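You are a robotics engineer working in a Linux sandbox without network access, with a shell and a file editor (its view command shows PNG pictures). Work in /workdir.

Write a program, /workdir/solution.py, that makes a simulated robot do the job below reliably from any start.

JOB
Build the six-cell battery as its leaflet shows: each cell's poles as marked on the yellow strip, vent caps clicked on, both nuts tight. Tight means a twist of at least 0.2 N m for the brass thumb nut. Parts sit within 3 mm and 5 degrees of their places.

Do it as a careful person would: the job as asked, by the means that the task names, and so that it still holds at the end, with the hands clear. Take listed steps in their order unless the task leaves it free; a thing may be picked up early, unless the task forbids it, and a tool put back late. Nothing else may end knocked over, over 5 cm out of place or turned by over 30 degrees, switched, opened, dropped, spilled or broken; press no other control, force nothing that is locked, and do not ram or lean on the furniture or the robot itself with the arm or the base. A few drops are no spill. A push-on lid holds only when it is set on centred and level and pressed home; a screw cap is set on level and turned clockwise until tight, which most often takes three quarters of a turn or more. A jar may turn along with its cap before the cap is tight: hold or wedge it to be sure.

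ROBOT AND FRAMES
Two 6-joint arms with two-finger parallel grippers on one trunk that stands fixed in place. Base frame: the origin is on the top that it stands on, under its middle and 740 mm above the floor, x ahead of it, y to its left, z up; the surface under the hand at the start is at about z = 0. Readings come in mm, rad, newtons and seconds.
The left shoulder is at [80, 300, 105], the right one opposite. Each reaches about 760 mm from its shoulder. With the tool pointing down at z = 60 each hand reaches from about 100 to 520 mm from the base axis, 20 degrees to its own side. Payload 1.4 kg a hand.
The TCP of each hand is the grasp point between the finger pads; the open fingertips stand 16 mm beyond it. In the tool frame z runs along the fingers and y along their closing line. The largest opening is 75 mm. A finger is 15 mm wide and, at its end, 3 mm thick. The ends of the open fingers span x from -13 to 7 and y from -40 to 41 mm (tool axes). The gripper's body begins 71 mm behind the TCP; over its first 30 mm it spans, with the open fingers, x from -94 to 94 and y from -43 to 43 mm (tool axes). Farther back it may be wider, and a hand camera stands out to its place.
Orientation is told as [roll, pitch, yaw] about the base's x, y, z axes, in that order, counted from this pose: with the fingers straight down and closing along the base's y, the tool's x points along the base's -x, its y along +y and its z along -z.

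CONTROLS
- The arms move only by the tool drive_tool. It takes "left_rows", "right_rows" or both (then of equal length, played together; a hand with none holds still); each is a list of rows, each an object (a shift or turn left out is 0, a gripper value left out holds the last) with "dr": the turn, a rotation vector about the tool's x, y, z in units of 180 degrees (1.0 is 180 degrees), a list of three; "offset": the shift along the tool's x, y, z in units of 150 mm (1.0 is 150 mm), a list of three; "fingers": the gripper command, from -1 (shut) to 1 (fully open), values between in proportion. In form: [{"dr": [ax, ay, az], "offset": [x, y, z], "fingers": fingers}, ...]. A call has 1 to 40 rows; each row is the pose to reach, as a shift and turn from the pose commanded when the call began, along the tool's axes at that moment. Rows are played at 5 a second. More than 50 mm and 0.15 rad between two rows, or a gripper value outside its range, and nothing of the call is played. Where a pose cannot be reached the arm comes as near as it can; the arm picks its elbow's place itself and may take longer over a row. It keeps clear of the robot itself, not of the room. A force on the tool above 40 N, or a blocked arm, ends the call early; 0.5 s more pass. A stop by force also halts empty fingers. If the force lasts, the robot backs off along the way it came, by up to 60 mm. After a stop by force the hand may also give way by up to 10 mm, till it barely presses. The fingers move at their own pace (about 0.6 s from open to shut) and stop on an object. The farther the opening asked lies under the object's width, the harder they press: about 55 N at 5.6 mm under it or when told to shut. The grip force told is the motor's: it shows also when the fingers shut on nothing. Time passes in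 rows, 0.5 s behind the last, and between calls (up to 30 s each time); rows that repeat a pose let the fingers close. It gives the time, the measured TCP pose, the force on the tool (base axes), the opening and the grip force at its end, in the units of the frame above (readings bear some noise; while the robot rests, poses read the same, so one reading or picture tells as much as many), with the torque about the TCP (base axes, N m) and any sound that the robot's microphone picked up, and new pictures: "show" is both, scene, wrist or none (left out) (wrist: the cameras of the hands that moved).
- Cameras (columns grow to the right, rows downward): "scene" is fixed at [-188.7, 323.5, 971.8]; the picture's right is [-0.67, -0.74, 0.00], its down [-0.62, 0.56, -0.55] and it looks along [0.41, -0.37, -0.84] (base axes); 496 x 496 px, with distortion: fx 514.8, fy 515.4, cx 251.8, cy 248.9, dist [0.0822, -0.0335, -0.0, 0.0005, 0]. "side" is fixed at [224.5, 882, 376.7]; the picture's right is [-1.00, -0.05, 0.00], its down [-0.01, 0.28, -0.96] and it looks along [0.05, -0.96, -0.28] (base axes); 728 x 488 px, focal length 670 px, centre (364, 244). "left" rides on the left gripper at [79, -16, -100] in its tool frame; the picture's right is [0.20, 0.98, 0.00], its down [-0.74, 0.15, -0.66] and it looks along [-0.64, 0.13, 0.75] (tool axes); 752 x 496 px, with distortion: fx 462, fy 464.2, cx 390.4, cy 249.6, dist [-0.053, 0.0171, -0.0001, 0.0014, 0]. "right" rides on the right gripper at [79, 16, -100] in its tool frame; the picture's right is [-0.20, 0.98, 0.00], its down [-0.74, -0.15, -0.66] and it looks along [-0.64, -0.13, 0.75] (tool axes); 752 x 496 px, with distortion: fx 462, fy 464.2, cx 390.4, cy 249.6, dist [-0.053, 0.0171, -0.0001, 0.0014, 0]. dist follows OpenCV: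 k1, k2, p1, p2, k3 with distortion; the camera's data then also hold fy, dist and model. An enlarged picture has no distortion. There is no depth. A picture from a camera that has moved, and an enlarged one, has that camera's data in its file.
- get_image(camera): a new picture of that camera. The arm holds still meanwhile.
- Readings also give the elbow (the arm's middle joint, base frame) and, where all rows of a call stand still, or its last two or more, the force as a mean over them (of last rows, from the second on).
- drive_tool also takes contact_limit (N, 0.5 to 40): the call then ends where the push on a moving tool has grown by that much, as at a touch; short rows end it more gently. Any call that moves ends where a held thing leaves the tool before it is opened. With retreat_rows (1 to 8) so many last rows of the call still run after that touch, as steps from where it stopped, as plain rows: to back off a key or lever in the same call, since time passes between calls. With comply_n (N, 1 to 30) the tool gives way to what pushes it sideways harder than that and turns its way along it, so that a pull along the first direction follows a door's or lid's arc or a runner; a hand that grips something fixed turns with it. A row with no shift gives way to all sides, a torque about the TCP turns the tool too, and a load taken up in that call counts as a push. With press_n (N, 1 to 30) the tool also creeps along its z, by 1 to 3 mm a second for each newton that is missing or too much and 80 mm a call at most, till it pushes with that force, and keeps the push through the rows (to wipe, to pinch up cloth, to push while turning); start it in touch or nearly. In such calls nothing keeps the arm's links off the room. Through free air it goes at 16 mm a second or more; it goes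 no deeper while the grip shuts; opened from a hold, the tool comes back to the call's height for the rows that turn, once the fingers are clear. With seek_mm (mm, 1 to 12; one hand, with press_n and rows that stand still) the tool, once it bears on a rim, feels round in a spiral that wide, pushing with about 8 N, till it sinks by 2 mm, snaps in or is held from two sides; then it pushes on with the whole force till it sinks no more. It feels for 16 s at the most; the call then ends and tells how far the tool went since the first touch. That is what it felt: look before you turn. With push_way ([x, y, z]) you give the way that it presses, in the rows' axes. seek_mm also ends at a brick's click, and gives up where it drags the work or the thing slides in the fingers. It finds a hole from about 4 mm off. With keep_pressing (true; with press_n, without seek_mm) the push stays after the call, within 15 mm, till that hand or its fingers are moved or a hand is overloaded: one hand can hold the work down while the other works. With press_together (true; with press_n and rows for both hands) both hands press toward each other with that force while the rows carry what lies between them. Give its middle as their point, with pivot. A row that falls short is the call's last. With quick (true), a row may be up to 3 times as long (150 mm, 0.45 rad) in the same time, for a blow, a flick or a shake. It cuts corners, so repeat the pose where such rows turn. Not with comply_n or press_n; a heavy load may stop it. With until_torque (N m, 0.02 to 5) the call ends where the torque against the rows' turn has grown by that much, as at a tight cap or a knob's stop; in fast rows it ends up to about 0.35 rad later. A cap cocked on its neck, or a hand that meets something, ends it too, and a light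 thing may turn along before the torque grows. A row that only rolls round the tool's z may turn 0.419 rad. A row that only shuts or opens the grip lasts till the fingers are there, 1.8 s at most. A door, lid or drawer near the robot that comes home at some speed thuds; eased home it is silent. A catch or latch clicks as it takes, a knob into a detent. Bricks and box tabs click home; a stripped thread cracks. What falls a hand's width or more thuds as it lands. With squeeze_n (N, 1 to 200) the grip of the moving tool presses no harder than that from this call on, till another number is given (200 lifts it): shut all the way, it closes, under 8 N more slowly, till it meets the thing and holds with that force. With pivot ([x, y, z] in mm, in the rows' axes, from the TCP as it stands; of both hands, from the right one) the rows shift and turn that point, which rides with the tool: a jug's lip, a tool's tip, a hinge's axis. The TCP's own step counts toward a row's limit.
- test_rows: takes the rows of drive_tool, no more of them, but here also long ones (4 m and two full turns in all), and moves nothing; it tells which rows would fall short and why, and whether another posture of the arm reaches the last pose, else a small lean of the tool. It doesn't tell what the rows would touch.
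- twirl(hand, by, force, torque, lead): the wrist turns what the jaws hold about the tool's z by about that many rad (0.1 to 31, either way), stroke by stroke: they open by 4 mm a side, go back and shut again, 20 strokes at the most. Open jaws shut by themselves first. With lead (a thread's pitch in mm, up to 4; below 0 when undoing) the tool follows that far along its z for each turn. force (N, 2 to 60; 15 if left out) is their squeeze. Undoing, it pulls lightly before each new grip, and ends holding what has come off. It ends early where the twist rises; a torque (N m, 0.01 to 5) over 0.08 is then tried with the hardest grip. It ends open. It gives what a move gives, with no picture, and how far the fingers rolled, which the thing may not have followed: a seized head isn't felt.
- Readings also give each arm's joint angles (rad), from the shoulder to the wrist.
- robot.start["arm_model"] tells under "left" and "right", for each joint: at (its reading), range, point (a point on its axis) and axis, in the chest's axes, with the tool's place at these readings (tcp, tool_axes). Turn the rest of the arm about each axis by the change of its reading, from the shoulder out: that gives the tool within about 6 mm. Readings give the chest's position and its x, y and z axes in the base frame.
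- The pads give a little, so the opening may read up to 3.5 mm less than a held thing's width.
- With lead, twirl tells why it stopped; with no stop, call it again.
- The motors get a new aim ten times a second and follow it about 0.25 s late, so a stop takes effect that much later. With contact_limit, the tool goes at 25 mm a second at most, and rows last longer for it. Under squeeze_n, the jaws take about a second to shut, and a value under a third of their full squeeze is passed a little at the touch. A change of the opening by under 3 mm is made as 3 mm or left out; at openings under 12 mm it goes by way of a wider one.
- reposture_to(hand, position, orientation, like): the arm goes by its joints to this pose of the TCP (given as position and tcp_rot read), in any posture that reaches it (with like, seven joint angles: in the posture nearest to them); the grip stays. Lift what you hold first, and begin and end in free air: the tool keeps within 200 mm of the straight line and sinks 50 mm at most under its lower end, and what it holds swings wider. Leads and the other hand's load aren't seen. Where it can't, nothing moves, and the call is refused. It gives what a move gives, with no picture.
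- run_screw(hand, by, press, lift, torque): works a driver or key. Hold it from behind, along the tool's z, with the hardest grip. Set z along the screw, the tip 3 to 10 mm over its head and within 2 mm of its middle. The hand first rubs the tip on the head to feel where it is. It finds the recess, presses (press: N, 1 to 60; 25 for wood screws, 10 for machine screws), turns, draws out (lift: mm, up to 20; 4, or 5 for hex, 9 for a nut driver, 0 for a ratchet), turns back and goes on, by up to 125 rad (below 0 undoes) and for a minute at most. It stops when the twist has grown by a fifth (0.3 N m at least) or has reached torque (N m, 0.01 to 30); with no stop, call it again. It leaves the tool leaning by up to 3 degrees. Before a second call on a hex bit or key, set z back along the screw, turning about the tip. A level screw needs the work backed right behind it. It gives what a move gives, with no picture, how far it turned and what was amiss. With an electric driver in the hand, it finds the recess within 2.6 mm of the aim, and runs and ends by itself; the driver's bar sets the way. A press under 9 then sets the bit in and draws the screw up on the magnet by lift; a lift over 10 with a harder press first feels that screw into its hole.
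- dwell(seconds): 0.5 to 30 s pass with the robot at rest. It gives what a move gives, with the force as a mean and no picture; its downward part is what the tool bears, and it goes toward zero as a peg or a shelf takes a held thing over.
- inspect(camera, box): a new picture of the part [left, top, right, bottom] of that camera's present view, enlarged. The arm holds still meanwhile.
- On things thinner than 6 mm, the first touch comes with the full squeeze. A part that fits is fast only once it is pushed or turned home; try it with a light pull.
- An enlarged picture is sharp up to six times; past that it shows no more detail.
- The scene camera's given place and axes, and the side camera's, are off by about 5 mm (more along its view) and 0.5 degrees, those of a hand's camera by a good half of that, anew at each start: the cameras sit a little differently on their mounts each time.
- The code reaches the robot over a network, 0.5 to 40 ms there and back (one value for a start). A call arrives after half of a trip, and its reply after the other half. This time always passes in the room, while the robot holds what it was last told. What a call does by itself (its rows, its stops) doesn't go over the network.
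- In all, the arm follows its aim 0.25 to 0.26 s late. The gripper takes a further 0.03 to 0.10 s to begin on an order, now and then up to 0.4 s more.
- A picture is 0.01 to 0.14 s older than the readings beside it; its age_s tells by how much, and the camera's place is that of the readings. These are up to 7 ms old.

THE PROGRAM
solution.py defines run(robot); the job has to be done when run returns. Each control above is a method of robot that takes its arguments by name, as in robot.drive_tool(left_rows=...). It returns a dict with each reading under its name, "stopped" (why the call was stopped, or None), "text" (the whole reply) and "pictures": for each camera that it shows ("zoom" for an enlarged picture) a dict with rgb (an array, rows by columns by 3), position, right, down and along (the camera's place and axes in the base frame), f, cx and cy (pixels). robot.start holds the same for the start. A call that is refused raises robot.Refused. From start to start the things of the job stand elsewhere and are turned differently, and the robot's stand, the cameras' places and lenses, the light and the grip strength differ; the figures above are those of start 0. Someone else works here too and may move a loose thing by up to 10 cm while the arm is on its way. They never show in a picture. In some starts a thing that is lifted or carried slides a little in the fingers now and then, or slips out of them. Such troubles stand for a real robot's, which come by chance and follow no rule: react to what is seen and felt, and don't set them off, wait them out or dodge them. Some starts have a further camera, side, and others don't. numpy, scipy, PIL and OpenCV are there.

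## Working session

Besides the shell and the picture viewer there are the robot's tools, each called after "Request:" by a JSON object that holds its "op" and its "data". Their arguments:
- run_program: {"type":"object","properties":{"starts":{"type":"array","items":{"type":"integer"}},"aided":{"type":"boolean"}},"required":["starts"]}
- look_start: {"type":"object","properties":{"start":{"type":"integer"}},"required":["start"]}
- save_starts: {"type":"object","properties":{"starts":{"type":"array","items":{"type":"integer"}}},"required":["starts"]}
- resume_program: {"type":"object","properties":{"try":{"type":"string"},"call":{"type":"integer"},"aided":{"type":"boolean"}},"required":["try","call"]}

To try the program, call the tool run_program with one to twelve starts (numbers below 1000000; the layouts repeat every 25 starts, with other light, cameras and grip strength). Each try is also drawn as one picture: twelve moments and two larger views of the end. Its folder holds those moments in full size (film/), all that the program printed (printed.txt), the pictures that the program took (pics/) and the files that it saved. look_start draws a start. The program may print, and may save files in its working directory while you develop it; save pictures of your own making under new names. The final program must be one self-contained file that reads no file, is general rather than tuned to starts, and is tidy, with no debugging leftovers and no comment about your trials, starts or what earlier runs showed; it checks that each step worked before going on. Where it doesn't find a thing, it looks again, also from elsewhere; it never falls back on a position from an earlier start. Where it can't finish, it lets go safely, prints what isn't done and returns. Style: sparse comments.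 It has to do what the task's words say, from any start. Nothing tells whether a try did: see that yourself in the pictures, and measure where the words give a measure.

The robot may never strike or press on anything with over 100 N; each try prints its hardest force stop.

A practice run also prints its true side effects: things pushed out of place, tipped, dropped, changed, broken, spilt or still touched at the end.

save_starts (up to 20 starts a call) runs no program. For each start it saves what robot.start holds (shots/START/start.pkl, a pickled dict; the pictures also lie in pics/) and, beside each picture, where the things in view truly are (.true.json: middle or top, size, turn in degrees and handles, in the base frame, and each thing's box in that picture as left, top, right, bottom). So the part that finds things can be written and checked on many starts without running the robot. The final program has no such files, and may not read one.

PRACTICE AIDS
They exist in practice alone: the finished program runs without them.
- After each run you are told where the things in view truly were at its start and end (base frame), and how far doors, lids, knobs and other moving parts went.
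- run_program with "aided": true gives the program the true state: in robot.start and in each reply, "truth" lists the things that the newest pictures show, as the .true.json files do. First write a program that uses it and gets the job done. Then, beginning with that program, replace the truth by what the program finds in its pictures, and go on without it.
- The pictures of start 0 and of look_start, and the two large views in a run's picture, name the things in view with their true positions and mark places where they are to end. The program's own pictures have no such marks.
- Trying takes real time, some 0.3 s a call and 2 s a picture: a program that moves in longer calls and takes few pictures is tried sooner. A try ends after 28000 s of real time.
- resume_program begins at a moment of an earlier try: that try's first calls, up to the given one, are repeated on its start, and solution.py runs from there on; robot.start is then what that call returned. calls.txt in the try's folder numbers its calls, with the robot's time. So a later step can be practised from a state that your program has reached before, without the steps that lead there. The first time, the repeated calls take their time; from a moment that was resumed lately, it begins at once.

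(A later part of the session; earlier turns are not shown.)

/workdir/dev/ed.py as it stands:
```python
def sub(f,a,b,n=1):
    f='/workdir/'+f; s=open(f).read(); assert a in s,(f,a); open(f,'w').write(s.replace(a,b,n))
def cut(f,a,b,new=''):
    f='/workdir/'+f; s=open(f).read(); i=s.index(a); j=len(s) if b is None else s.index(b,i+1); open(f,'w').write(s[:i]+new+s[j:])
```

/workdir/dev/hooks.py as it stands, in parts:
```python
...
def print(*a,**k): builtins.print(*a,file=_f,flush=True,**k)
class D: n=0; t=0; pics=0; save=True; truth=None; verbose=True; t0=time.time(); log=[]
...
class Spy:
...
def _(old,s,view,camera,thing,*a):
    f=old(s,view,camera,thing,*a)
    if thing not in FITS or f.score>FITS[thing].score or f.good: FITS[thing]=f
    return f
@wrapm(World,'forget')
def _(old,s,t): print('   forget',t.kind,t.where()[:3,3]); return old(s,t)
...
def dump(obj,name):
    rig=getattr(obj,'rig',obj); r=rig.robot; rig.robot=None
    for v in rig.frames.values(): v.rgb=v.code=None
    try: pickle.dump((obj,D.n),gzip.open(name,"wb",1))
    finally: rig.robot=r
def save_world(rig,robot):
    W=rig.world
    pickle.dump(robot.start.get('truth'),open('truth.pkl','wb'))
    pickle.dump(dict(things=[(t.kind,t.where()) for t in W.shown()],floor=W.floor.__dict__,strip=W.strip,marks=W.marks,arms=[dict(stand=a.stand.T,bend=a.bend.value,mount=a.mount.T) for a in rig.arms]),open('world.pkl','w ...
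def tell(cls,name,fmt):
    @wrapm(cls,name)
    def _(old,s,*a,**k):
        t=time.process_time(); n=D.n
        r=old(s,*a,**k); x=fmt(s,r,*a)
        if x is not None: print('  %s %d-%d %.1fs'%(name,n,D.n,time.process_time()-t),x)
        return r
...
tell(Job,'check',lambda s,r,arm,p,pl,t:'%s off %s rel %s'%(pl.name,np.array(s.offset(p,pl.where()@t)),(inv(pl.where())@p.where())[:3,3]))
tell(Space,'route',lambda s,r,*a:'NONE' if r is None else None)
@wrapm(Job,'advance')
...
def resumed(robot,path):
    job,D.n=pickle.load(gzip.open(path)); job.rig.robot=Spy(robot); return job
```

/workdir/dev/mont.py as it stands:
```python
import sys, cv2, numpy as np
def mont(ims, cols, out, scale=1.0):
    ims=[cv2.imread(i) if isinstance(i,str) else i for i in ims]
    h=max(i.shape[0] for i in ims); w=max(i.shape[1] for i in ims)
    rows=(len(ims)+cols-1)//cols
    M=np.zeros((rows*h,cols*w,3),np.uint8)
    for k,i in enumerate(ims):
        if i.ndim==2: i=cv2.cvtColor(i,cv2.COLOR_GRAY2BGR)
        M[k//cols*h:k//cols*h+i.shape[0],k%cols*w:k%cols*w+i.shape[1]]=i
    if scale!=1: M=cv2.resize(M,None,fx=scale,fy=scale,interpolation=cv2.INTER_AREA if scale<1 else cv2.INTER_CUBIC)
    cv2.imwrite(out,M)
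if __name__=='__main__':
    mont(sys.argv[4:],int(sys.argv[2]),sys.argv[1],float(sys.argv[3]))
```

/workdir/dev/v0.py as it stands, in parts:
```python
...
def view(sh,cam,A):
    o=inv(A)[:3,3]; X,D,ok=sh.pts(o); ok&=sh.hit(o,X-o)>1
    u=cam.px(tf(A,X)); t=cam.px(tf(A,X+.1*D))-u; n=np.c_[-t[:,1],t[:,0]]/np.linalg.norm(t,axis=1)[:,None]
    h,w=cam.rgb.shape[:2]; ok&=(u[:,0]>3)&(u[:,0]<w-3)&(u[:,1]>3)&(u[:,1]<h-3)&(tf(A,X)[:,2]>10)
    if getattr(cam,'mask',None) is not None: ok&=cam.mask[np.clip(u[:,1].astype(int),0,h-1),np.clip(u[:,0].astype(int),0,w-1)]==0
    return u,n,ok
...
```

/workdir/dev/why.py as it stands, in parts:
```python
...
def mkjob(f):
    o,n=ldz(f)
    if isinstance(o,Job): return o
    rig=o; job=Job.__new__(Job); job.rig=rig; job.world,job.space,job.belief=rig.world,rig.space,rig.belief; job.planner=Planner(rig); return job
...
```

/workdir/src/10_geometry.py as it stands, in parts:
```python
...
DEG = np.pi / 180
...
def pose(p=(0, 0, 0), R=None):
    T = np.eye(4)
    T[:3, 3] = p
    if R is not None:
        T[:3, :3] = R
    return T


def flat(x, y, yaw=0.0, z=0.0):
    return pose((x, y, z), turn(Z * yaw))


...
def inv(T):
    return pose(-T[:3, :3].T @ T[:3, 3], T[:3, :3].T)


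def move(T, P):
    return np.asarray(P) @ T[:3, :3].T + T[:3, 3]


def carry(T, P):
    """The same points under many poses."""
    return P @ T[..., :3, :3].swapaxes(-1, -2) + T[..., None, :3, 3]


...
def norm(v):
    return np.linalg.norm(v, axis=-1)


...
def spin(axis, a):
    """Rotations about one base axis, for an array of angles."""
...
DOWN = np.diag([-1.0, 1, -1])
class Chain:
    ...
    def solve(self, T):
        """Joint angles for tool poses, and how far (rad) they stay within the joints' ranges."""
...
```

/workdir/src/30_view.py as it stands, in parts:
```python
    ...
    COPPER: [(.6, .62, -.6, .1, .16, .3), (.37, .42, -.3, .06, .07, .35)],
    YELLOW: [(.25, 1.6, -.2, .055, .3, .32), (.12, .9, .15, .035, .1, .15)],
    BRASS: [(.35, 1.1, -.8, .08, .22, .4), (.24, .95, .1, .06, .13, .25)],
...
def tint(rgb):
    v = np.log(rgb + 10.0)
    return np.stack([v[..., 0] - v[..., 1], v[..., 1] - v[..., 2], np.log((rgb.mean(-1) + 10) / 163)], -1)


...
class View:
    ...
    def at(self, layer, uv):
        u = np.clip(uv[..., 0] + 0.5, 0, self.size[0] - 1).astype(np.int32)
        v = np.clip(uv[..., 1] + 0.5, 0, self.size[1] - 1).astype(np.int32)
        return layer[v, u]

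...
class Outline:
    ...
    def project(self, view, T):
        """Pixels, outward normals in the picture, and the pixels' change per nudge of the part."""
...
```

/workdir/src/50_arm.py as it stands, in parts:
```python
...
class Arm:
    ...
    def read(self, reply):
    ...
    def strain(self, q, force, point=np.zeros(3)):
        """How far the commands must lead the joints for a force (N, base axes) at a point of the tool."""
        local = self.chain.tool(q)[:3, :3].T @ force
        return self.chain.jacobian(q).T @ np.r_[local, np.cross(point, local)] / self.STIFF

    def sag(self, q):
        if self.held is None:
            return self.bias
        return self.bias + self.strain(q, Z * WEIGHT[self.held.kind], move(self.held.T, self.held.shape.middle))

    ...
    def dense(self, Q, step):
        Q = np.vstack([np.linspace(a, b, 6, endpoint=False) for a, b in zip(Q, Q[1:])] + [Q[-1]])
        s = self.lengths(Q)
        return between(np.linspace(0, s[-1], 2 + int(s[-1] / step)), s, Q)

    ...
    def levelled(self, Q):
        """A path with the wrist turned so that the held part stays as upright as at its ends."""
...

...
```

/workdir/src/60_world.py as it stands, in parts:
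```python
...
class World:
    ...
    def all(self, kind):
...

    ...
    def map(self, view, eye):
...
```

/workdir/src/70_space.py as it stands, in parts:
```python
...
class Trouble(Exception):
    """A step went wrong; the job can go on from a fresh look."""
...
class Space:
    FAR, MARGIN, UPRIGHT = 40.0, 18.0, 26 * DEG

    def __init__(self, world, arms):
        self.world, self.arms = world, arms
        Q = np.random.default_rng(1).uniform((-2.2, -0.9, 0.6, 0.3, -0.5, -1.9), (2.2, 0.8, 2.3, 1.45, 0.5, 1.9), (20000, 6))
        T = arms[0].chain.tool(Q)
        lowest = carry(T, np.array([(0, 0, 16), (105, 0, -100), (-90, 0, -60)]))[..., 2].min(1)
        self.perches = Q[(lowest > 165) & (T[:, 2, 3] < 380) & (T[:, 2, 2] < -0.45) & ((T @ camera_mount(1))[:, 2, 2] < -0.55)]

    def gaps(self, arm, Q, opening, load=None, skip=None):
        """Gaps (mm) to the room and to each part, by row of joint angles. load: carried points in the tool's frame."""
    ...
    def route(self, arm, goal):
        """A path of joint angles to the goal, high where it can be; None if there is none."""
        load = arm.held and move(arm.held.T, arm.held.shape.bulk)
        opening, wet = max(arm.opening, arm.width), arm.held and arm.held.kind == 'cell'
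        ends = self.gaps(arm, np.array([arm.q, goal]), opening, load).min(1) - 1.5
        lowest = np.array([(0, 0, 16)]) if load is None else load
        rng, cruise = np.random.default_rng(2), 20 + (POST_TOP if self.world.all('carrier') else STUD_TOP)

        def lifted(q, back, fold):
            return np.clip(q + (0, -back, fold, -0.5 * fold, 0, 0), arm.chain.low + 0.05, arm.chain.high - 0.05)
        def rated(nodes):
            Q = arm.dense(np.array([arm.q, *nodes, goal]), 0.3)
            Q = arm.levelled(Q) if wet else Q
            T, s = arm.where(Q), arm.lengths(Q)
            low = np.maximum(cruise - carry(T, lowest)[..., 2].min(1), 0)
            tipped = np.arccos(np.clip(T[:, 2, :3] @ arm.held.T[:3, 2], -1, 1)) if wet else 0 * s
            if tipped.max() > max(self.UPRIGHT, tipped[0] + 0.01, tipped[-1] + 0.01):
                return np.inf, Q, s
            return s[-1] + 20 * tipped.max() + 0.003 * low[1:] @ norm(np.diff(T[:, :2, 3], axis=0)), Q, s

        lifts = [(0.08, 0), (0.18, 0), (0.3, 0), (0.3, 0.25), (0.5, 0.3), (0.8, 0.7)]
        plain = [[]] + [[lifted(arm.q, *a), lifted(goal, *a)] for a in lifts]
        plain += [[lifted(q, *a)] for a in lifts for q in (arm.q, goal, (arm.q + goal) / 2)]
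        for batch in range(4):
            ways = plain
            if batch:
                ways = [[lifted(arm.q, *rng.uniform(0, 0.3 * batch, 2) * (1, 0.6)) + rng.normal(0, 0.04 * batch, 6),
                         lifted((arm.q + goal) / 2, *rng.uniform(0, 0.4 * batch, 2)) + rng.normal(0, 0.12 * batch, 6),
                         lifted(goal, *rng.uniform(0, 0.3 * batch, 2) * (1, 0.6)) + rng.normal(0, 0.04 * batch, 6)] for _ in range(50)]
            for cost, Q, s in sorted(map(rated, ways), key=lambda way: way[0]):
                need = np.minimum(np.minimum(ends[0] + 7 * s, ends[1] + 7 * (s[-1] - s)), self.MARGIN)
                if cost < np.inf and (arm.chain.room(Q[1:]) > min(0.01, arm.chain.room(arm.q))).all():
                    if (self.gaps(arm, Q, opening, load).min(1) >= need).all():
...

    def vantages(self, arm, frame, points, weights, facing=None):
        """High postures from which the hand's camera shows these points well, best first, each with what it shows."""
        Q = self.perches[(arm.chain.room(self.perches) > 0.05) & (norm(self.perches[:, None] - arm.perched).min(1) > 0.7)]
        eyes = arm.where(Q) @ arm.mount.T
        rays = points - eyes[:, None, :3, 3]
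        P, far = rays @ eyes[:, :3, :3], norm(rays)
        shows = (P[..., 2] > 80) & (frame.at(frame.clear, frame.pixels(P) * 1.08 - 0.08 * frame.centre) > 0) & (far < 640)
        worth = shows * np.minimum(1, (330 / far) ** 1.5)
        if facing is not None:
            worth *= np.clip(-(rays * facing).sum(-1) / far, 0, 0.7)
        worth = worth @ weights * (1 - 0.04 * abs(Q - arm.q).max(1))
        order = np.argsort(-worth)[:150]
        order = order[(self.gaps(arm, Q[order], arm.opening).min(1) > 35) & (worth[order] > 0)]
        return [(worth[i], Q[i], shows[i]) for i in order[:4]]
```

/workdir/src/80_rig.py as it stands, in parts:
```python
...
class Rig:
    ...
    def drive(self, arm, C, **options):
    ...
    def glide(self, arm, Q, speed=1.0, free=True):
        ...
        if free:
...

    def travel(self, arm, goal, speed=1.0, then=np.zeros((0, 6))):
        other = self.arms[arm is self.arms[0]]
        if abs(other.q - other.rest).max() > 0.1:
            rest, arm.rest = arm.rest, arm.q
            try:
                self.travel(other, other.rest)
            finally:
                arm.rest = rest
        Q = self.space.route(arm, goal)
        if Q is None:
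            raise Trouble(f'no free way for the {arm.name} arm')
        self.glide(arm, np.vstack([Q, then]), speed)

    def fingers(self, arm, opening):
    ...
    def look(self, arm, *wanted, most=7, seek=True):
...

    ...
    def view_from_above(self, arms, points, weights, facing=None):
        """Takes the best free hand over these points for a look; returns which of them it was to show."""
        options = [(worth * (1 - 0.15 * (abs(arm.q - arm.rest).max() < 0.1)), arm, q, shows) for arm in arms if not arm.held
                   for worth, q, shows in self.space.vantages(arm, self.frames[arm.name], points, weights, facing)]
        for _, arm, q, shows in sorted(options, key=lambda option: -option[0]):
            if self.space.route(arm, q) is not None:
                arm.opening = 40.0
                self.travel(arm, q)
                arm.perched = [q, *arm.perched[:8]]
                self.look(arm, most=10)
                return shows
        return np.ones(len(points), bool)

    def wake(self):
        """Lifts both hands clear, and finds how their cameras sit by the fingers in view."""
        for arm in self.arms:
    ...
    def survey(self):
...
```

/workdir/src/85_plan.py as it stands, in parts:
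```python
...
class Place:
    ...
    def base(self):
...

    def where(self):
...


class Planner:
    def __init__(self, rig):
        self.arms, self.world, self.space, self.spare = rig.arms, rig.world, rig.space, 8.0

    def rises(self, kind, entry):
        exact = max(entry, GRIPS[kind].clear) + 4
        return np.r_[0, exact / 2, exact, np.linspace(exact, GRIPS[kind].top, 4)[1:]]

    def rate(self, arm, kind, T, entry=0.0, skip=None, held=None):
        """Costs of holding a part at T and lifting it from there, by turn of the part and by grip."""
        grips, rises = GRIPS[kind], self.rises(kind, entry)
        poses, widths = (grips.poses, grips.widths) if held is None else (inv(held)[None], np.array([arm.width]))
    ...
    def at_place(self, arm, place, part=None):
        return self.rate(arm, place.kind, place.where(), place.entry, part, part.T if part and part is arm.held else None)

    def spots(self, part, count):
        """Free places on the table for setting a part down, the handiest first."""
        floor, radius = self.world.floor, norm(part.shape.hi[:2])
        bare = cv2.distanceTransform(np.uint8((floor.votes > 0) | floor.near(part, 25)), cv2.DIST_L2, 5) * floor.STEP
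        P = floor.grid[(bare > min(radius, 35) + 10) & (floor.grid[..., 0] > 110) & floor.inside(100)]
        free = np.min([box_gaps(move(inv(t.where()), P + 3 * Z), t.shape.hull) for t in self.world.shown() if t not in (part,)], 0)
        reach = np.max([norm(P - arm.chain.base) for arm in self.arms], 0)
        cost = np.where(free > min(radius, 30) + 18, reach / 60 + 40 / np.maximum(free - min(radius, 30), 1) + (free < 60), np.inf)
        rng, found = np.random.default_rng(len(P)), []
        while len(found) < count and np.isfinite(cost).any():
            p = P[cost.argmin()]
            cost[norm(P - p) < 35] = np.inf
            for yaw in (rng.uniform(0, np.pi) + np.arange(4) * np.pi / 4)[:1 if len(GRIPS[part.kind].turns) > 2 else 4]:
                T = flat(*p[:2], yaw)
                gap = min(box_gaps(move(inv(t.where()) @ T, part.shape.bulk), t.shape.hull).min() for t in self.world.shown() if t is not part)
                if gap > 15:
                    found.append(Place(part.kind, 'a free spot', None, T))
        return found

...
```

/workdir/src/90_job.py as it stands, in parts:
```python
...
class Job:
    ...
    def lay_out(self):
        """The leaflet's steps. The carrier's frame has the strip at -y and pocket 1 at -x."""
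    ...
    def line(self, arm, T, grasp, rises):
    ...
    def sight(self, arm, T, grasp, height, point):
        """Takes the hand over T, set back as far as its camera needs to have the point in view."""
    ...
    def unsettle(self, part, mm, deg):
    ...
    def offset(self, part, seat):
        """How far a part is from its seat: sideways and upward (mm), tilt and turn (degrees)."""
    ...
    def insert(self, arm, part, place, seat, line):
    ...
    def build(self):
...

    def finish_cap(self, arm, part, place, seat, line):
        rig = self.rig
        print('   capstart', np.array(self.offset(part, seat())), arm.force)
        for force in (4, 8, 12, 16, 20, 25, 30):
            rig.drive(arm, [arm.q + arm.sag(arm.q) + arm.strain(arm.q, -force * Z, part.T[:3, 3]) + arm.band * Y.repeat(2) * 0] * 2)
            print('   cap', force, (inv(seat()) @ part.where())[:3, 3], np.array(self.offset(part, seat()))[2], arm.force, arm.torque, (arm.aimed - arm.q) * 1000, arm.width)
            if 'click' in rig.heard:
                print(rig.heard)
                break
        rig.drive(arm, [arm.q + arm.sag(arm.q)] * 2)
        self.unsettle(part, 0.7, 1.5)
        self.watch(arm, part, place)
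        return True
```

```bash
cd /workdir && cat > dev/t14.py <<'E'
from why import *
job=mkjob('runs/013_start0/end.pkl'); rig=job.rig; arm=rig.arms[0]; sp=job.space
part=arm.held; print(arm.q, part.where())
places=[p for p in job.steps[0] if not p.part]
costs={p:job.planner.at_place(arm,p,part)[:,0] for p in places}; print({p.name:c for p,c in costs.items()})
place=min(costs,key=lambda p:costs[p].min()); rises=job.planner.rises('cell',place.entry); print(rises)
def trav(arm,goal,*a,**k):
    print('goal',goal,arm.where(goal)@part.T); load=move(part.T,part.shape.bulk)
    print(sp.gaps(arm,np.array([arm.q,goal]),arm.width,load).round())
    Q=arm.dense(np.array([arm.q,goal]),.3); Q=arm.levelled(Q); T=arm.where(Q)
    print(np.c_[Q,np.degrees(np.arccos(T[:,2,:3]@part.T[:3,2])),carry(T,load)[...,2].min(1),sp.gaps(arm,Q,arm.width,load).min(1),sp.gaps(arm,Q,arm.width,load).argmin(1)])
rig.travel=trav
job.sight(arm,place.where(),inv(part.T),rises[-1],move(place.where(),place.entry*Z))
print([(t.kind,t.where()[:3,3].round()) for t in job.world.things])
E
OMP_NUM_THREADS=1 PYTHONPATH=dev python3 dev/t14.py; ls runs/013_start4/pics | tail -3
cat > dev/t15.py <<'E'
from lib import *
im=cv2.imread('runs/013_start4/v0302.jpg')[:,:,::-1].astype(float)
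for p in [(388,135),(388,150),(380,160),(400,160),(388,175),(75,250),(300,150)]:
    print(p,im[p[1]-2:p[1]+3,p[0]-2:p[0]+3].mean((0,1)),tint(im[p[1]-2:p[1]+3,p[0]-2:p[0]+3].mean((0,1))))
E
OMP_NUM_THREADS=1 PYTHONPATH=dev python3 dev/t15.py
```

```text
341_right.png
343_right.json
343_right.pngTraceback (most recent call last):
  File "/workdir/dev/t14.py", line 1, in <module>
    from why import *
  File "/workdir/dev/why.py", line 1, in <module>
    from lib import *
  File "/workdir/dev/lib.py", line 5, in <module>
    if os.path.basename(_f)[:2]<=_upto: exec(compile(open(_f).read(),_f,'exec'))
                                        ~~~~^^^^^^^^^^^^^^^^^^^^^^^^^^^^^^^^^^^^
  File "/workdir/src/10_geometry.py", line 2, in <module>
    import cv2
ModuleNotFoundError: No module named 'cv2'
Traceback (most recent call last):
  File "/workdir/dev/t15.py", line 1, in <module>
    from lib import *
  File "/workdir/dev/lib.py", line 5, in <module>
    if os.path.basename(_f)[:2]<=_upto: exec(compile(open(_f).read(),_f,'exec'))
                                        ~~~~^^^^^^^^^^^^^^^^^^^^^^^^^^^^^^^^^^^^
  File "/workdir/src/10_geometry.py", line 2, in <module>
    import cv2
ModuleNotFoundError: No module named 'cv2'
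```

```bash
cd /workdir && echo $PYTHONPATH; export OMP_NUM_THREADS=1; python3 dev/t14.py; python3 dev/t15.py
```

```text
[-0.58  0.11  1.44  1.2   0.29  0.69] [[ -1.     0.09   0.02 382.98]
 [ -0.09  -1.    -0.01 122.27]
 [  0.02  -0.01   1.   116.07]
 [  0.     0.     0.     1.  ]]
{'cell 1': array([inf]), 'cell 3': array([0.96])}
[  0.  21.  42.  68.  94. 120.]
goal [-0.74  0.25  1.22  1.29 -0.4  -0.61] [[ -0.05  -1.     0.   334.32]
 [  1.    -0.05  -0.     4.91]
 [  0.     0.     1.   127.71]
 [  0.     0.     0.     1.  ]]
[[40. 40. 40. 40. 40. 40. 40. 40. 40. 27. 40. 40. 40. 40. 40. 40. 40.]
 [40. 40. 40. 40. 40. 40. 40. 25. 40. 26. 40. 40. 40. 40. 40. 25. 40.]]
[[ -0.58   0.11   1.44   1.2    0.29   0.69   1.29 116.21  27.08   9.  ]
 [ -0.58   0.11   1.43   1.2    0.28   0.66   1.27 116.87  27.05   9.  ]
 [ -0.58   0.11   1.43   1.19   0.27   0.63   1.25 117.52  27.02   9.  ]
 [ -0.59   0.12   1.42   1.18   0.25   0.6    1.24 118.15  27.     9.  ]
 [ -0.59   0.12   1.42   1.17   0.24   0.57   1.23 118.78  26.97   9.  ]
 [ -0.59   0.13   1.41   1.17   0.23   0.53   1.22 119.39  26.95   9.  ]
 [ -0.6    0.13   1.41   1.16   0.21   0.5    1.21 119.99  26.92   9.  ]
 [ -0.6    0.13   1.4    1.16   0.2    0.47   1.2  120.57  26.9    9.  ]
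 [ -0.61   0.14   1.4    1.15   0.18   0.44   1.19 121.14  26.88   9.  ]
 [ -0.61   0.14   1.39   1.15   0.17   0.41   1.18 121.69  26.85   9.  ]
 [ -0.61   0.14   1.39   1.14   0.15   0.38   1.17 122.22  26.83   9.  ]
 [ -0.62   0.15   1.38   1.14   0.13   0.35   1.16 122.73  26.81   9.  ]
 [ -0.62   0.15   1.38   1.14   0.12   0.32   1.15 123.23  26.78   9.  ]
 [ -0.63   0.15   1.37   1.13   0.1    0.29   1.14 123.7   26.76   9.  ]
 [ -0.63   0.16   1.37   1.13   0.08   0.26   1.12 124.15  26.74   9.  ]
 [ -0.63   0.16   1.36   1.13   0.06   0.23   1.11 124.58  26.2    7.  ]
 [ -0.64   0.16   1.35   1.13   0.05   0.19   1.1  124.99  24.67   7.  ]
 [ -0.64   0.17   1.35   1.13   0.03   0.16   1.08 125.38  23.21   7.  ]
 [ -0.64   0.17   1.34   1.13   0.01   0.13   1.06 125.74  21.68   7.  ]
 [ -0.65   0.17   1.34   1.13  -0.01   0.1    1.04 126.08  20.08   7.  ]
 [ -0.65   0.18   1.33   1.13  -0.03   0.07   1.02 126.4   18.51   7.  ]
 [ -0.66   0.18   1.33   1.13  -0.04   0.04   1.   126.69  17.1    7.  ]
 [ -0.66   0.18   1.32   1.13  -0.06   0.01   0.97 126.97  15.89   7.  ]
 [ -0.66   0.19   1.32   1.14  -0.08  -0.02   0.94 127.21  14.93   7.  ]
 [ -0.67   0.19   1.31   1.14  -0.1   -0.05   0.91 127.44  14.27   7.  ]
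 [ -0.67   0.2    1.31   1.14  -0.12  -0.08   0.88 127.65  13.94   7.  ]
 [ -0.68   0.2    1.3    1.15  -0.14  -0.12   0.85 127.83  13.95   7.  ]
 [ -0.68   0.2    1.3    1.15  -0.16  -0.15   0.81 127.99  14.32   7.  ]
 [ -0.68   0.21   1.29   1.16  -0.17  -0.18   0.77 128.13  15.     7.  ]
 [ -0.69   0.21   1.29   1.16  -0.19  -0.21   0.73 128.25  15.95   7.  ]
 [ -0.69   0.21   1.28   1.17  -0.21  -0.24   0.69 128.35  17.09   7.  ]
 [ -0.69   0.22   1.27   1.18  -0.23  -0.27   0.64 128.44  18.18   7.  ]
 [ -0.7    0.22   1.27   1.19  -0.24  -0.3    0.6  128.5   19.2    7.  ]
 [ -0.7    0.22   1.26   1.19  -0.26  -0.33   0.55 128.55  20.23   7.  ]
 [ -0.71   0.23   1.26   1.2   -0.28  -0.36   0.49 128.59  19.97   7.  ]
 [ -0.71   0.23   1.25   1.21  -0.29  -0.4    0.44 128.61  19.85   7.  ]
 [ -0.71   0.23   1.25   1.22  -0.31  -0.43   0.38 128.62  19.98   7.  ]
 [ -0.72   0.24   1.24   1.23  -0.33  -0.46   0.33 128.62  20.37   7.  ]
 [ -0.72   0.24   1.24   1.24  -0.34  -0.49   0.27 128.6   21.     7.  ]
 [ -0.73   0.24   1.23   1.26  -0.36  -0.52   0.2  128.58  21.84   7.  ]
 [ -0.73   0.25   1.23   1.27  -0.37  -0.55   0.14 128.55  22.88   7.  ]
 [ -0.73   0.25   1.22   1.28  -0.39  -0.58   0.08 128.51  24.08   7.  ]
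 [ -0.74   0.25   1.22   1.29  -0.4   -0.61   0.02 128.45  25.04  15.  ]]
[('leaflet', array([571.,  -0.,  -0.])), ('carrier', array([339., -94.,   0.])), ('cell', array([261., 132.,   0.])), ('cell', array([147., 193.,   0.])), ('cell', array([502., 231.,  -0.])), ('cell', array([383., 122., 116.])), ('cover', array([504., -25.,   0.])), ('link', array([ 246., -110.,    0.])), ('link', array([ 182., -204.,   -0.])), ('link', array([ 557., -396.,   -0.])), ('link', array([ 466., -246.,   -0.])), ('link', array([ 293., -399.,    0.])), ('nut', array([196., 191.,  -0.])), ('cap', array([ 443., -187.,   -0.])), ('cap', array([ 587., -316.,   -0.])), ('cap', array([ 535., -448.,   -0.])), ('cap', array([ 123., -148.,   -0.])), ('nut', array([374., 235.,  -0.])), ('cell', array([336., -31.,   8.])), ('cap', array([ 268., -466.,   -0.])), ('cell', array([435., 306.,   0.]))]
(388, 135) [113.68  74.92   0.32] [ 0.38  2.11 -0.8 ]
(388, 150) [136.84  92.64   6.32] [ 0.36  1.84 -0.61]
(380, 160) [117.84  75.68   3.2 ] [ 0.4   1.87 -0.77]
(400, 160) [140.44  94.88   4.6 ] [ 0.36  1.97 -0.59]
(388, 175) [83.76 57.8  13.08] [ 0.32  1.08 -0.97]
(75, 250) [170.32 117.64  10.56] [ 0.35  1.83 -0.4 ]
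(300, 150) [70.56 49.8  20.64] [ 0.3   0.67 -1.05]
```

```bash
cd /workdir && export OMP_NUM_THREADS=1; cat > dev/t14.py <<'E'
from why import *
job=mkjob('runs/013_start0/end.pkl'); rig=job.rig; arm=rig.arms[0]; sp=job.space
part=arm.held
goal=np.array([-0.74,0.25,1.22,1.29,-0.4,-0.61]); print(arm.chain.low,arm.chain.high)
print(sp.route(arm,goal) is None)
load=move(part.T,part.shape.bulk)
for back in (.08,.18,.3):
    lifted=lambda q:q+(0,-back,0,0,0,0)
    Q=arm.dense(np.array([arm.q,lifted(arm.q),lifted(goal),goal]),.9); Q=arm.levelled(Q); T=arm.where(Q)
    print(np.c_[Q,np.degrees(np.arccos(T[:,2,:3]@part.T[:3,2])),carry(T,load)[...,2].min(1),sp.gaps(arm,Q,arm.width,load).min(1),sp.gaps(arm,Q,arm.width,load).argmin(1)])
print(rig.arms[1].q,rig.arms[1].rest)
E
python3 dev/t14.py
```

```text
[-3.02 -1.54  0.03 -1.54 -1.54 -2.06] [2.58 2.06 3.05 1.54 1.54 2.06]
False
[[ -0.58   0.11   1.44   1.2    0.29   0.69   1.29 116.21  27.08   9.  ]
 [ -0.58   0.03   1.44   1.28   0.28   0.67   1.34 137.3   27.06   9.  ]
 [ -0.59   0.04   1.42   1.26   0.25   0.58   1.28 139.38  26.98   9.  ]
 [ -0.6    0.05   1.41   1.24   0.2    0.49   1.22 141.36  26.91   9.  ]
 [ -0.61   0.06   1.39   1.23   0.16   0.4    1.17 143.22  26.84   9.  ]
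 [ -0.62   0.07   1.38   1.21   0.11   0.31   1.11 144.92  26.77   9.  ]
 [ -0.63   0.08   1.36   1.21   0.06   0.22   1.05 146.45  20.45   7.  ]
 [ -0.65   0.09   1.34   1.21   0.01   0.13   0.99 147.79  14.02   7.  ]
 [ -0.66   0.1    1.33   1.21  -0.05   0.04   0.91 148.94   9.53   7.  ]
 [ -0.67   0.11   1.31   1.22  -0.1   -0.05   0.81 149.9    8.95   7.  ]
 [ -0.68   0.12   1.3    1.23  -0.15  -0.14   0.7  150.68  12.52   7.  ]
 [ -0.69   0.13   1.28   1.25  -0.21  -0.23   0.58 151.27  12.25   7.  ]
 [ -0.7    0.14   1.27   1.27  -0.26  -0.32   0.44 151.71  10.46   7.  ]
 [ -0.71   0.15   1.25   1.3   -0.3   -0.41   0.3  152.01  11.31   7.  ]
 [ -0.73   0.16   1.24   1.33  -0.35  -0.5    0.18 152.19  14.38   7.  ]
 [ -0.74   0.17   1.22   1.36  -0.39  -0.59   0.2  152.22  12.3    7.  ]
 [ -0.74   0.25   1.22   1.29  -0.4   -0.61   0.12 128.93  24.83  15.  ]]
[[ -0.58   0.11   1.44   1.2    0.29   0.69   1.29 116.21  27.08   9.  ]
 [ -0.58   0.     1.44   1.31   0.29   0.69   1.37 142.98  27.08   9.  ]
 [ -0.58  -0.07   1.44   1.38   0.28   0.66   1.4  160.03  27.05   9.  ]
 [ -0.59  -0.06   1.42   1.36   0.24   0.57   1.32 162.33  26.98   9.  ]
 [ -0.6   -0.05   1.4    1.34   0.2    0.48   1.25 164.54  26.9    9.  ]
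 [ -0.61  -0.04   1.39   1.33   0.16   0.39   1.18 166.61  26.83   9.  ]
 [ -0.62  -0.03   1.37   1.31   0.11   0.3    1.11 168.54  26.77   9.  ]
 [ -0.64  -0.02   1.36   1.31   0.06   0.21   1.04 170.29  26.7    9.  ]
 [ -0.65  -0.01   1.34   1.31   0.     0.12   0.96 171.86  26.64   9.  ]
 [ -0.66  -0.     1.33   1.31  -0.05   0.03   0.88 173.23  26.59   9.  ]
 [ -0.67   0.01   1.31   1.32  -0.1   -0.06   0.78 174.41  26.53   9.  ]
 [ -0.68   0.02   1.3    1.33  -0.16  -0.15   0.67 175.4   26.48   9.  ]
 [ -0.69   0.03   1.28   1.35  -0.21  -0.24   0.56 176.2   26.43   9.  ]
 [ -0.7    0.04   1.27   1.37  -0.26  -0.33   0.44 176.85  26.39   9.  ]
 [ -0.72   0.05   1.25   1.4   -0.31  -0.42   0.34 177.36  26.35   9.  ]
 [ -0.73   0.06   1.24   1.43  -0.35  -0.51   0.29 177.68  26.31   9.  ]
 [ -0.74   0.07   1.22   1.46  -0.39  -0.6    0.34 177.91  26.27   9.  ]
 [ -0.74   0.15   1.22   1.39  -0.4   -0.61   0.23 157.07  15.57   7.  ]
 [ -0.74   0.25   1.22   1.29  -0.4   -0.61   0.12 128.93  24.83  15.  ]]
[[ -0.58   0.11   1.44   1.2    0.29   0.69   1.29 116.21  27.08   9.  ]
 [ -0.58   0.     1.44   1.31   0.29   0.69   1.35 143.43  27.08   9.  ]
 [ -0.58  -0.11   1.44   1.42   0.29   0.69   1.42 166.45  27.08   9.  ]
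 [ -0.58  -0.19   1.44   1.5    0.29   0.67   1.45 181.98  27.06   9.  ]
 [ -0.59  -0.18   1.42   1.48   0.25   0.58   1.36 184.6   26.98   9.  ]
 [ -0.6   -0.17   1.41   1.46   0.2    0.49   1.27 187.11  26.91   9.  ]
 [ -0.61  -0.16   1.39   1.45   0.16   0.4    1.18 189.49  26.84   9.  ]
 [ -0.62  -0.15   1.37   1.44   0.11   0.3    1.1  191.72  26.77   9.  ]
 [ -0.64  -0.14   1.36   1.43   0.06   0.21   1.02 193.77  26.7    9.  ]
 [ -0.65  -0.13   1.34   1.43   0.     0.12   0.93 195.62  26.64   9.  ]
 [ -0.66  -0.12   1.33   1.43  -0.05   0.03   0.84 197.27  26.58   9.  ]
 [ -0.67  -0.11   1.31   1.44  -0.11  -0.06   0.75 198.71  26.53   9.  ]
 [ -0.68  -0.1    1.3    1.45  -0.16  -0.15   0.65 199.96  26.48   9.  ]
 [ -0.69  -0.09   1.28   1.47  -0.21  -0.24   0.55 201.01  26.43   9.  ]
 [ -0.71  -0.08   1.27   1.49  -0.26  -0.34   0.46 201.9   26.38   9.  ]
 [ -0.72  -0.07   1.25   1.52  -0.31  -0.43   0.41 202.59  26.34   9.  ]
 [ -0.73  -0.06   1.24   1.53  -0.36  -0.52   1.55 204.02  26.3    9.  ]
 [ -0.74  -0.05   1.22   1.53  -0.4   -0.61   3.41 205.53  26.27   9.  ]
 [ -0.74   0.05   1.22   1.49  -0.4   -0.61   0.36 182.36  26.27   9.  ]
 [ -0.74   0.15   1.22   1.39  -0.4   -0.61   0.22 157.51  15.96   7.  ]
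 [ -0.74   0.25   1.22   1.29  -0.4   -0.61   0.12 128.93  24.83  15.  ]]
[ 0.   -0.91  2.11  1.3  -0.01 -0.01] [ 0.  -0.9  2.1  1.3  0.   0. ]
```

```bash
cd /workdir && export OMP_NUM_THREADS=1; cat > dev/t16.py <<'E'
from why import *
import json
job=mkjob('runs/013_start0/end.pkl'); rig=job.rig
ch=[a.chain for a in rig.arms]
yaws=np.arange(-360,361,5)*DEG
def best(c,p,tilt):
    G=pose(R=spin(1,-tilt*DEG)@DOWN)@pose((-.5,0,-8))
    T=np.array([flat(p[0],p[1],y,150)@G for y in yaws]); q,room=c.solve(T); ok=room>.05
    run=b=0
    for i,o in enumerate(ok):
        run=run+1 if o and (i==0 or abs(q[i]-q[i-1]).max()<.5) else int(o); b=max(b,run)
    return max(b-1,0)*5
for s in range(25):
    tr=json.load(open(glob.glob(f'shots/{s}/**/*scene.true.json',recursive=True)[0]))
    tr=tr if isinstance(tr,list) else tr.get('things',tr)
    c=[t for t in tr if 'carrier' in t['name']][0]; T=flat(*c['centre'][:2],c['yaw']*DEG)
    out=[]
    for x in (-143,143):
        p=move(T,(x,0,0)); k=int(norm(p[:2]-ch[0].base[:2])>norm(p[:2]-ch[1].base[:2]))
        out.append('%s r%3.0f %s | %s'%(p[:2].round(),norm(p[:2]-ch[k].base[:2]),[best(ch[k],p,t) for t in (-10,0,10,20,30)],[best(ch[1-k],p,t) for t in (0,20)]))
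    print(s,*out,sep='   ')
E
python3 dev/t16.py
```

```text
0   [ 326. -233.] r275 [45, 240, 190, 175, 165] | [0, 0]   [312.  53.] r353 [30, 10, 155, 160, 160] | [0, 110]
1   [345. -30.] r393 [15, 0, 95, 140, 150] | [0, 110]   [ 345. -316.] r285 [45, 245, 195, 175, 165] | [0, 0]
2   [343. -98.] r347 [30, 15, 160, 160, 160] | [0, 0]   [ 377. -382.] r328 [35, 40, 175, 170, 160] | [0, 0]
3   [358. 112.] r353 [25, 5, 155, 160, 155] | [0, 0]   [ 344. -174.] r310 [40, 70, 185, 170, 165] | [0, 0]
4   [349.  39.] r389 [15, 0, 105, 145, 150] | [0, 100]   [ 359. -247.] r304 [40, 80, 190, 170, 160] | [0, 0]
5   [ 372. -154.] r345 [30, 20, 160, 160, 160] | [0, 0]   [368. 132.] r350 [25, 10, 155, 160, 160] | [0, 0]
6   [ 360. -124.] r348 [30, 15, 160, 160, 160] | [0, 0]   [ 356. -410.] r315 [35, 60, 180, 170, 160] | [0, 0]
7   [314. 170.] r285 [45, 245, 195, 175, 165] | [0, 0]   [ 328. -116.] r326 [35, 45, 180, 170, 160] | [0, 0]
8   [ 363. -125.] r350 [30, 10, 160, 160, 160] | [0, 0]   [329. 159.] r303 [40, 85, 185, 175, 165] | [0, 0]
9   [ 345. -413.] r307 [40, 75, 185, 170, 165] | [0, 0]   [ 375. -129.] r358 [25, 0, 150, 155, 155] | [0, 0]
10   [345. 120.] r337 [30, 25, 165, 165, 165] | [0, 0]   [ 345. -166.] r315 [35, 60, 180, 170, 160] | [0, 0]
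11   [367.  89.] r372 [20, 0, 130, 150, 155] | [0, 0]   [ 371. -197.] r328 [30, 40, 175, 165, 160] | [0, 0]
12   [289. 110.] r298 [40, 100, 190, 170, 160] | [0, 65]   [ 279. -176.] r252 [50, 240, 190, 170, 160] | [0, 0]
13   [313.  -1.] r392 [10, 0, 100, 140, 150] | [0, 140]   [ 303. -287.] r243 [45, 245, 190, 175, 160] | [0, 0]
14   [376.  80.] r385 [15, 0, 110, 150, 150] | [0, 0]   [ 316. -200.] r275 [45, 240, 195, 175, 165] | [0, 0]
15   [358. 234.] r306 [40, 80, 185, 175, 165] | [0, 0]   [344. -52.] r377 [20, 0, 125, 150, 155] | [0, 95]
16   [ 345. -129.] r332 [35, 35, 170, 165, 160] | [0, 0]   [375. 155.] r347 [30, 15, 160, 160, 160] | [0, 0]
17   [393. -25.] r432 [0, 0, 0, 110, 135] | [0, 75]   [107. -39.] r265 [45, 240, 190, 170, 160] | [20, 165]
18   [353. -48.] r386 [20, 0, 110, 145, 150] | [0, 90]   [357. 238.] r304 [40, 80, 185, 175, 165] | [0, 0]
19   [359. 146.] r336 [30, 25, 165, 165, 165] | [0, 0]   [ 329. -138.] r314 [40, 60, 180, 170, 160] | [0, 0]
20   [333.  41.] r376 [20, 0, 125, 150, 155] | [0, 110]   [ 347. -245.] r293 [40, 240, 190, 170, 165] | [0, 0]
21   [377.  -0.] r436 [0, 0, 0, 110, 135] | [0, 110]   [ 357. -286.] r297 [45, 105, 185, 175, 165] | [0, 0]
22   [374. -64.] r393 [15, 0, 95, 145, 150] | [0, 30]   [ 340. -348.] r284 [40, 240, 190, 170, 160] | [0, 0]
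23   [319. -26.] r377 [20, 0, 125, 150, 155] | [0, 125]   [ 353. -310.] r294 [40, 240, 190, 175, 165] | [0, 0]
24   [322. -70.] r349 [30, 15, 160, 160, 160] | [0, 90]   [ 318. -356.] r264 [45, 245, 195, 175, 165] | [0, 0]
```

```bash
cd /workdir && cat dev/ed.py && cat > dev/e7.py <<'E'
from ed import *
cut('src/70_space.py',"        for batch in range(4):\n            ways = plain","    def vantages",'''        ways, gaps = [], {}
        for batch, margin in enumerate(self.MARGINS):
            drawn = [[lifted(arm.q, *rng.uniform(0, 0.25 * batch, 2) * (1, 0.6)) + rng.normal(0, 0.03 * batch, 6),
                      lifted((arm.q + goal) / 2, *rng.uniform(0, 0.3 * batch, 2)) + rng.normal(0, 0.1 * batch, 6),
                      lifted(goal, *rng.uniform(0, 0.25 * batch, 2) * (1, 0.6)) + rng.normal(0, 0.03 * batch, 6)] for _ in range(35)]
            ways += [way for way in map(rated, drawn if batch else plain) if way[0] < np.inf]
            for cost, Q, s in sorted(ways, key=lambda way: way[0]):
                if cost not in gaps:
                    gaps[cost] = self.gaps(arm, Q, opening, load).min(1)
                if (gaps[cost] >= np.minimum(np.minimum(ends[0] + 0.4 * margin * s, ends[1] + 0.4 * margin * (s[-1] - s)), margin)).all():
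                    return Q, margin / self.MARGINS[0]
        raise Trouble(f'no free way for the {arm.name} arm')

''')
sub('src/70_space.py',"FAR, MARGIN, UPRIGHT = 40.0, 18.0, 26 * DEG","FAR, MARGINS, UPRIGHT = 40.0, (18, 13, 10, 8, 5), 26 * DEG")
sub('src/70_space.py','''high where it can be; None if there is none."""''','''high where it can be, and the speed that its clearance allows."""''')
sub('src/70_space.py','''            if tipped.max() > max(self.UPRIGHT, tipped[0] + 0.01, tipped[-1] + 0.01):
''','''            if tipped.max() > max(self.UPRIGHT, tipped[0] + 0.01, tipped[-1] + 0.01) or arm.chain.room(Q).min() < min(0.01, arm.chain.room(arm.q)):
''')
sub('src/80_rig.py','''        Q = self.space.route(arm, goal)
        if Q is None:
            raise Trouble(f'no free way for the {arm.name} arm')
        self.glide(arm, np.vstack([Q, then]), speed)
''','''        Q, allowed = self.space.route(arm, goal)
        self.glide(arm, np.vstack([Q, then]), min(speed, allowed))
''')
sub('src/80_rig.py','''            if self.space.route(arm, q) is not None:
                arm.opening = 40.0
                self.travel(arm, q)
                arm.perched = [q, *arm.perched[:8]]
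                self.look(arm, most=10)
                return shows
''','''            try:
                self.space.route(arm, q)
            except Trouble:
                continue
            arm.opening = 40.0
            self.travel(arm, q)
            arm.perched = [q, *arm.perched[:8]]
            self.look(arm, most=10)
            return shows
''')
sub('src/30_view.py',"YELLOW: [(.25, 1.6, -.2, .055, .3, .32), (.12, .9, .15, .035, .1, .15)],","YELLOW: [(.25, 1.6, -.2, .055, .3, .32), (.12, .9, .15, .035, .1, .15), (.37, 1.85, -.65, .05, .25, .25)],")
sub('src/85_plan.py','''        return self.rate(arm, place.kind, place.where(), place.entry, part, part.T if part and part is arm.held else None)
''','''        costs = self.rate(arm, place.kind, place.where(), place.entry, part, part.T if part and part is arm.held else None)
        if place.kind == 'nut' and place.holder:
            costs = costs + sum(np.minimum(np.roll(costs, k, 0), 12) / (1 + k) for k in (1, 2, 3)) / 2
        return costs
''')
sub('src/85_plan.py','''    def spots(self''','''    def sweep(self, arm, T, grasps, skip):
        """For each grasp, which turns of a nut about its stud the arm can follow, from +360 down to -360 degrees."""
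        Q, room = arm.solve(T @ self.TWISTS @ grasps[:, None])
        free = room > 0.05
        if free.any():
            free[free] = self.space.gaps(arm, Q[free], 42, skip=skip).min(1) > 1
        return Q, free

    def spots(self''')
sub('src/85_plan.py','''class Planner:
''','''class Planner:
    TWISTS = np.array([flat(0, 0, a * DEG) for a in range(360, -361, -5)])

''')
s=open('src/90_job.py').read(); s=s[:s.index("    def finish_cap")]
s+='''    def press(self, arm, part, force):
        self.rig.drive(arm, [arm.q + arm.sag(arm.q) + arm.strain(arm.q, -force * Z, part.T[:3, 3])] * 2)

    def finish_cap(self, arm, part, place, seat, line):
        snapped = False
        for force in range(4, 33, 4):
            self.press(arm, part, force)
            snapped = 'snap' in self.rig.heard
            if snapped or (force > 4 and self.offset(part, seat())[1] > 3):
                break
        self.press(arm, part, 0)
        self.unsettle(part, 0.7, 1.5)
        return snapped
'''
open('src/90_job.py','w').write(s)
sub('dev/hooks.py',"tell(Space,'route',lambda s,r,*a:'NONE' if r is None else None)","tell(Space,'route',lambda s,r,*a:'margin %.0f'%(r[1]*18) if r[1]<1 else None)")
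sub('dev/hooks.py',"    f=old(s,view,camera,thing,*a)\n",'''    f=old(s,view,camera,thing,*a)
    if hasattr(f,'line') and not view.fixed and f.hit.mean()>.6 and f.count>20 and norm(f.T[:3,3])<260:
        uv,n,_=f.line.project(view,f.T); k=np.nonzero(f.hit>.7)[0][::3]; D.tints.append(np.c_[f.line.inner[k],tint(view.at(view.rgb,(uv-2.5*n)[k]))].astype(np.float16))
''')
sub('dev/hooks.py',"log=[]","log=[]; tints=[]")
E
cd dev && python3 - <<'E'
import os; os.chdir('/workdir'); import sys; sys.path.insert(0,'dev'); exec(open('dev/e7.py').read())
E
cd /workdir; cat > dev/r_res.py <<'E'
class NutReached(Exception): pass
def _nut(self,*a): raise NutReached()
Job.finish_nut=_nut
def run(robot):
    job=resumed(robot,'/workdir/runs/013_start4/job0298.pkl')
    try: job.build()
    except Exception as e: print(traceback.format_exc()); builtins.print(repr(e))
    finish(job)
E
cat >> dev/hooks.py <<'E'
def finish(job):
    pickle.dump(D.log,open('log.pkl','wb')); dump(job,'end.pkl')
    if D.tints: np.save('tints.npy',np.vstack(D.tints))
E
cat > dev/r_job.py <<'E'
def run(robot):
    job=Job(Spy(robot))
    try:
        job.rig.survey(); job.lay_out(); save_world(job.rig,robot)
        job.build()
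    except Exception as e: print(traceback.format_exc()); builtins.print(repr(e))
    finish(job)
E
dev/mk.sh hooks r_res
```

```text
def sub(f,a,b,n=1):
    f='/workdir/'+f; s=open(f).read(); assert a in s,(f,a); open(f,'w').write(s.replace(a,b,n))
def cut(f,a,b,new=''):
    f='/workdir/'+f; s=open(f).read(); i=s.index(a); j=len(s) if b is None else s.index(b,i+1); open(f,'w').write(s[:i]+new+s[j:])
1994 solution.py
```

Request:
{"op": "resume_program", "data": {"try": "013_start4", "call": 298, "aided": true}}

```text
start 4: the program ran to its end; ended at 562 s after 93 calls; force stops 0; side effects: nb vent1 is still touched; picture: runs/014_start4/film.png
truly, at the start (base frame, mm): blue cell carrier middle [354.0, -104.0, 72.0], turned -88.0 degrees; wet cell middle [324.0, 335.0, 53.0], turned 72.0 degrees; wet cell middle [407.0, 152.0, 53.0], turned 16.0 degrees; wet cell middle [498.0, 184.0, 53.0], turned -38.0 degrees; wet cell middle [198.0, -3.0, 53.0], turned 17.0 degrees; wet cell middle [561.0, 268.0, 53.0], turned -20.0 degrees; wet cell middle [459.0, 268.0, 53.0], turned -78.0 degrees; cell link middle [448.0, -281.0, 12.0], turned -41.0 degrees; cell link middle [188.0, -490.0, 12.0], turned -7.0 degrees; cell link middle [576.0, -453.0, 12.0], turned -4.0 degrees; cell link middle [121.0, -41.0, 12.0], turned -160.0 degrees; cell link middle [140.0, -184.0, 12.0], turned -57.0 degrees; clear cover middle [467.0, -62.0, 20.0], turned -88.0 degrees; vent cap middle [528.0, -411.0, 8.0], turned 92.0 degrees; vent cap middle [231.0, -305.0, 8.0], turned 39.0 degrees; vent cap middle [484.0, -389.0, 8.0], turned -143.0 degrees
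truly, at the end (base frame, mm): blue cell carrier middle [354.0, -104.0, 72.0], turned -88.0 degrees; wet cell middle [352.0, -41.0, 61.0], turned 92.0 degrees; wet cell middle [350.0, 1.0, 61.0], turned -89.0 degrees; wet cell middle [357.0, -209.0, 61.0], turned 92.0 degrees; wet cell middle [355.0, -167.0, 61.0], turned -88.0 degrees; wet cell middle [354.0, -125.0, 61.0], turned 92.0 degrees; wet cell middle [353.0, -83.0, 61.0], turned -88.0 degrees; cell link middle [448.0, -281.0, 12.0], turned -41.0 degrees; cell link middle [188.0, -490.0, 12.0], turned -7.0 degrees; cell link middle [576.0, -453.0, 12.0], turned -4.0 degrees; cell link middle [121.0, -41.0, 12.0], turned -160.0 degrees; cell link middle [140.0, -184.0, 12.0], turned -57.0 degrees; clear cover middle [467.0, -62.0, 20.0], turned -88.0 degrees; vent cap middle [355.0, -167.0, 106.0], turned 151.0 degrees; vent cap middle [352.0, -125.0, 119.0], turned 101.0 degrees; vent cap middle [353.0, -83.0, 106.0], turned -80.0 degrees
Trouble('vent cap 4 does not go in')
```

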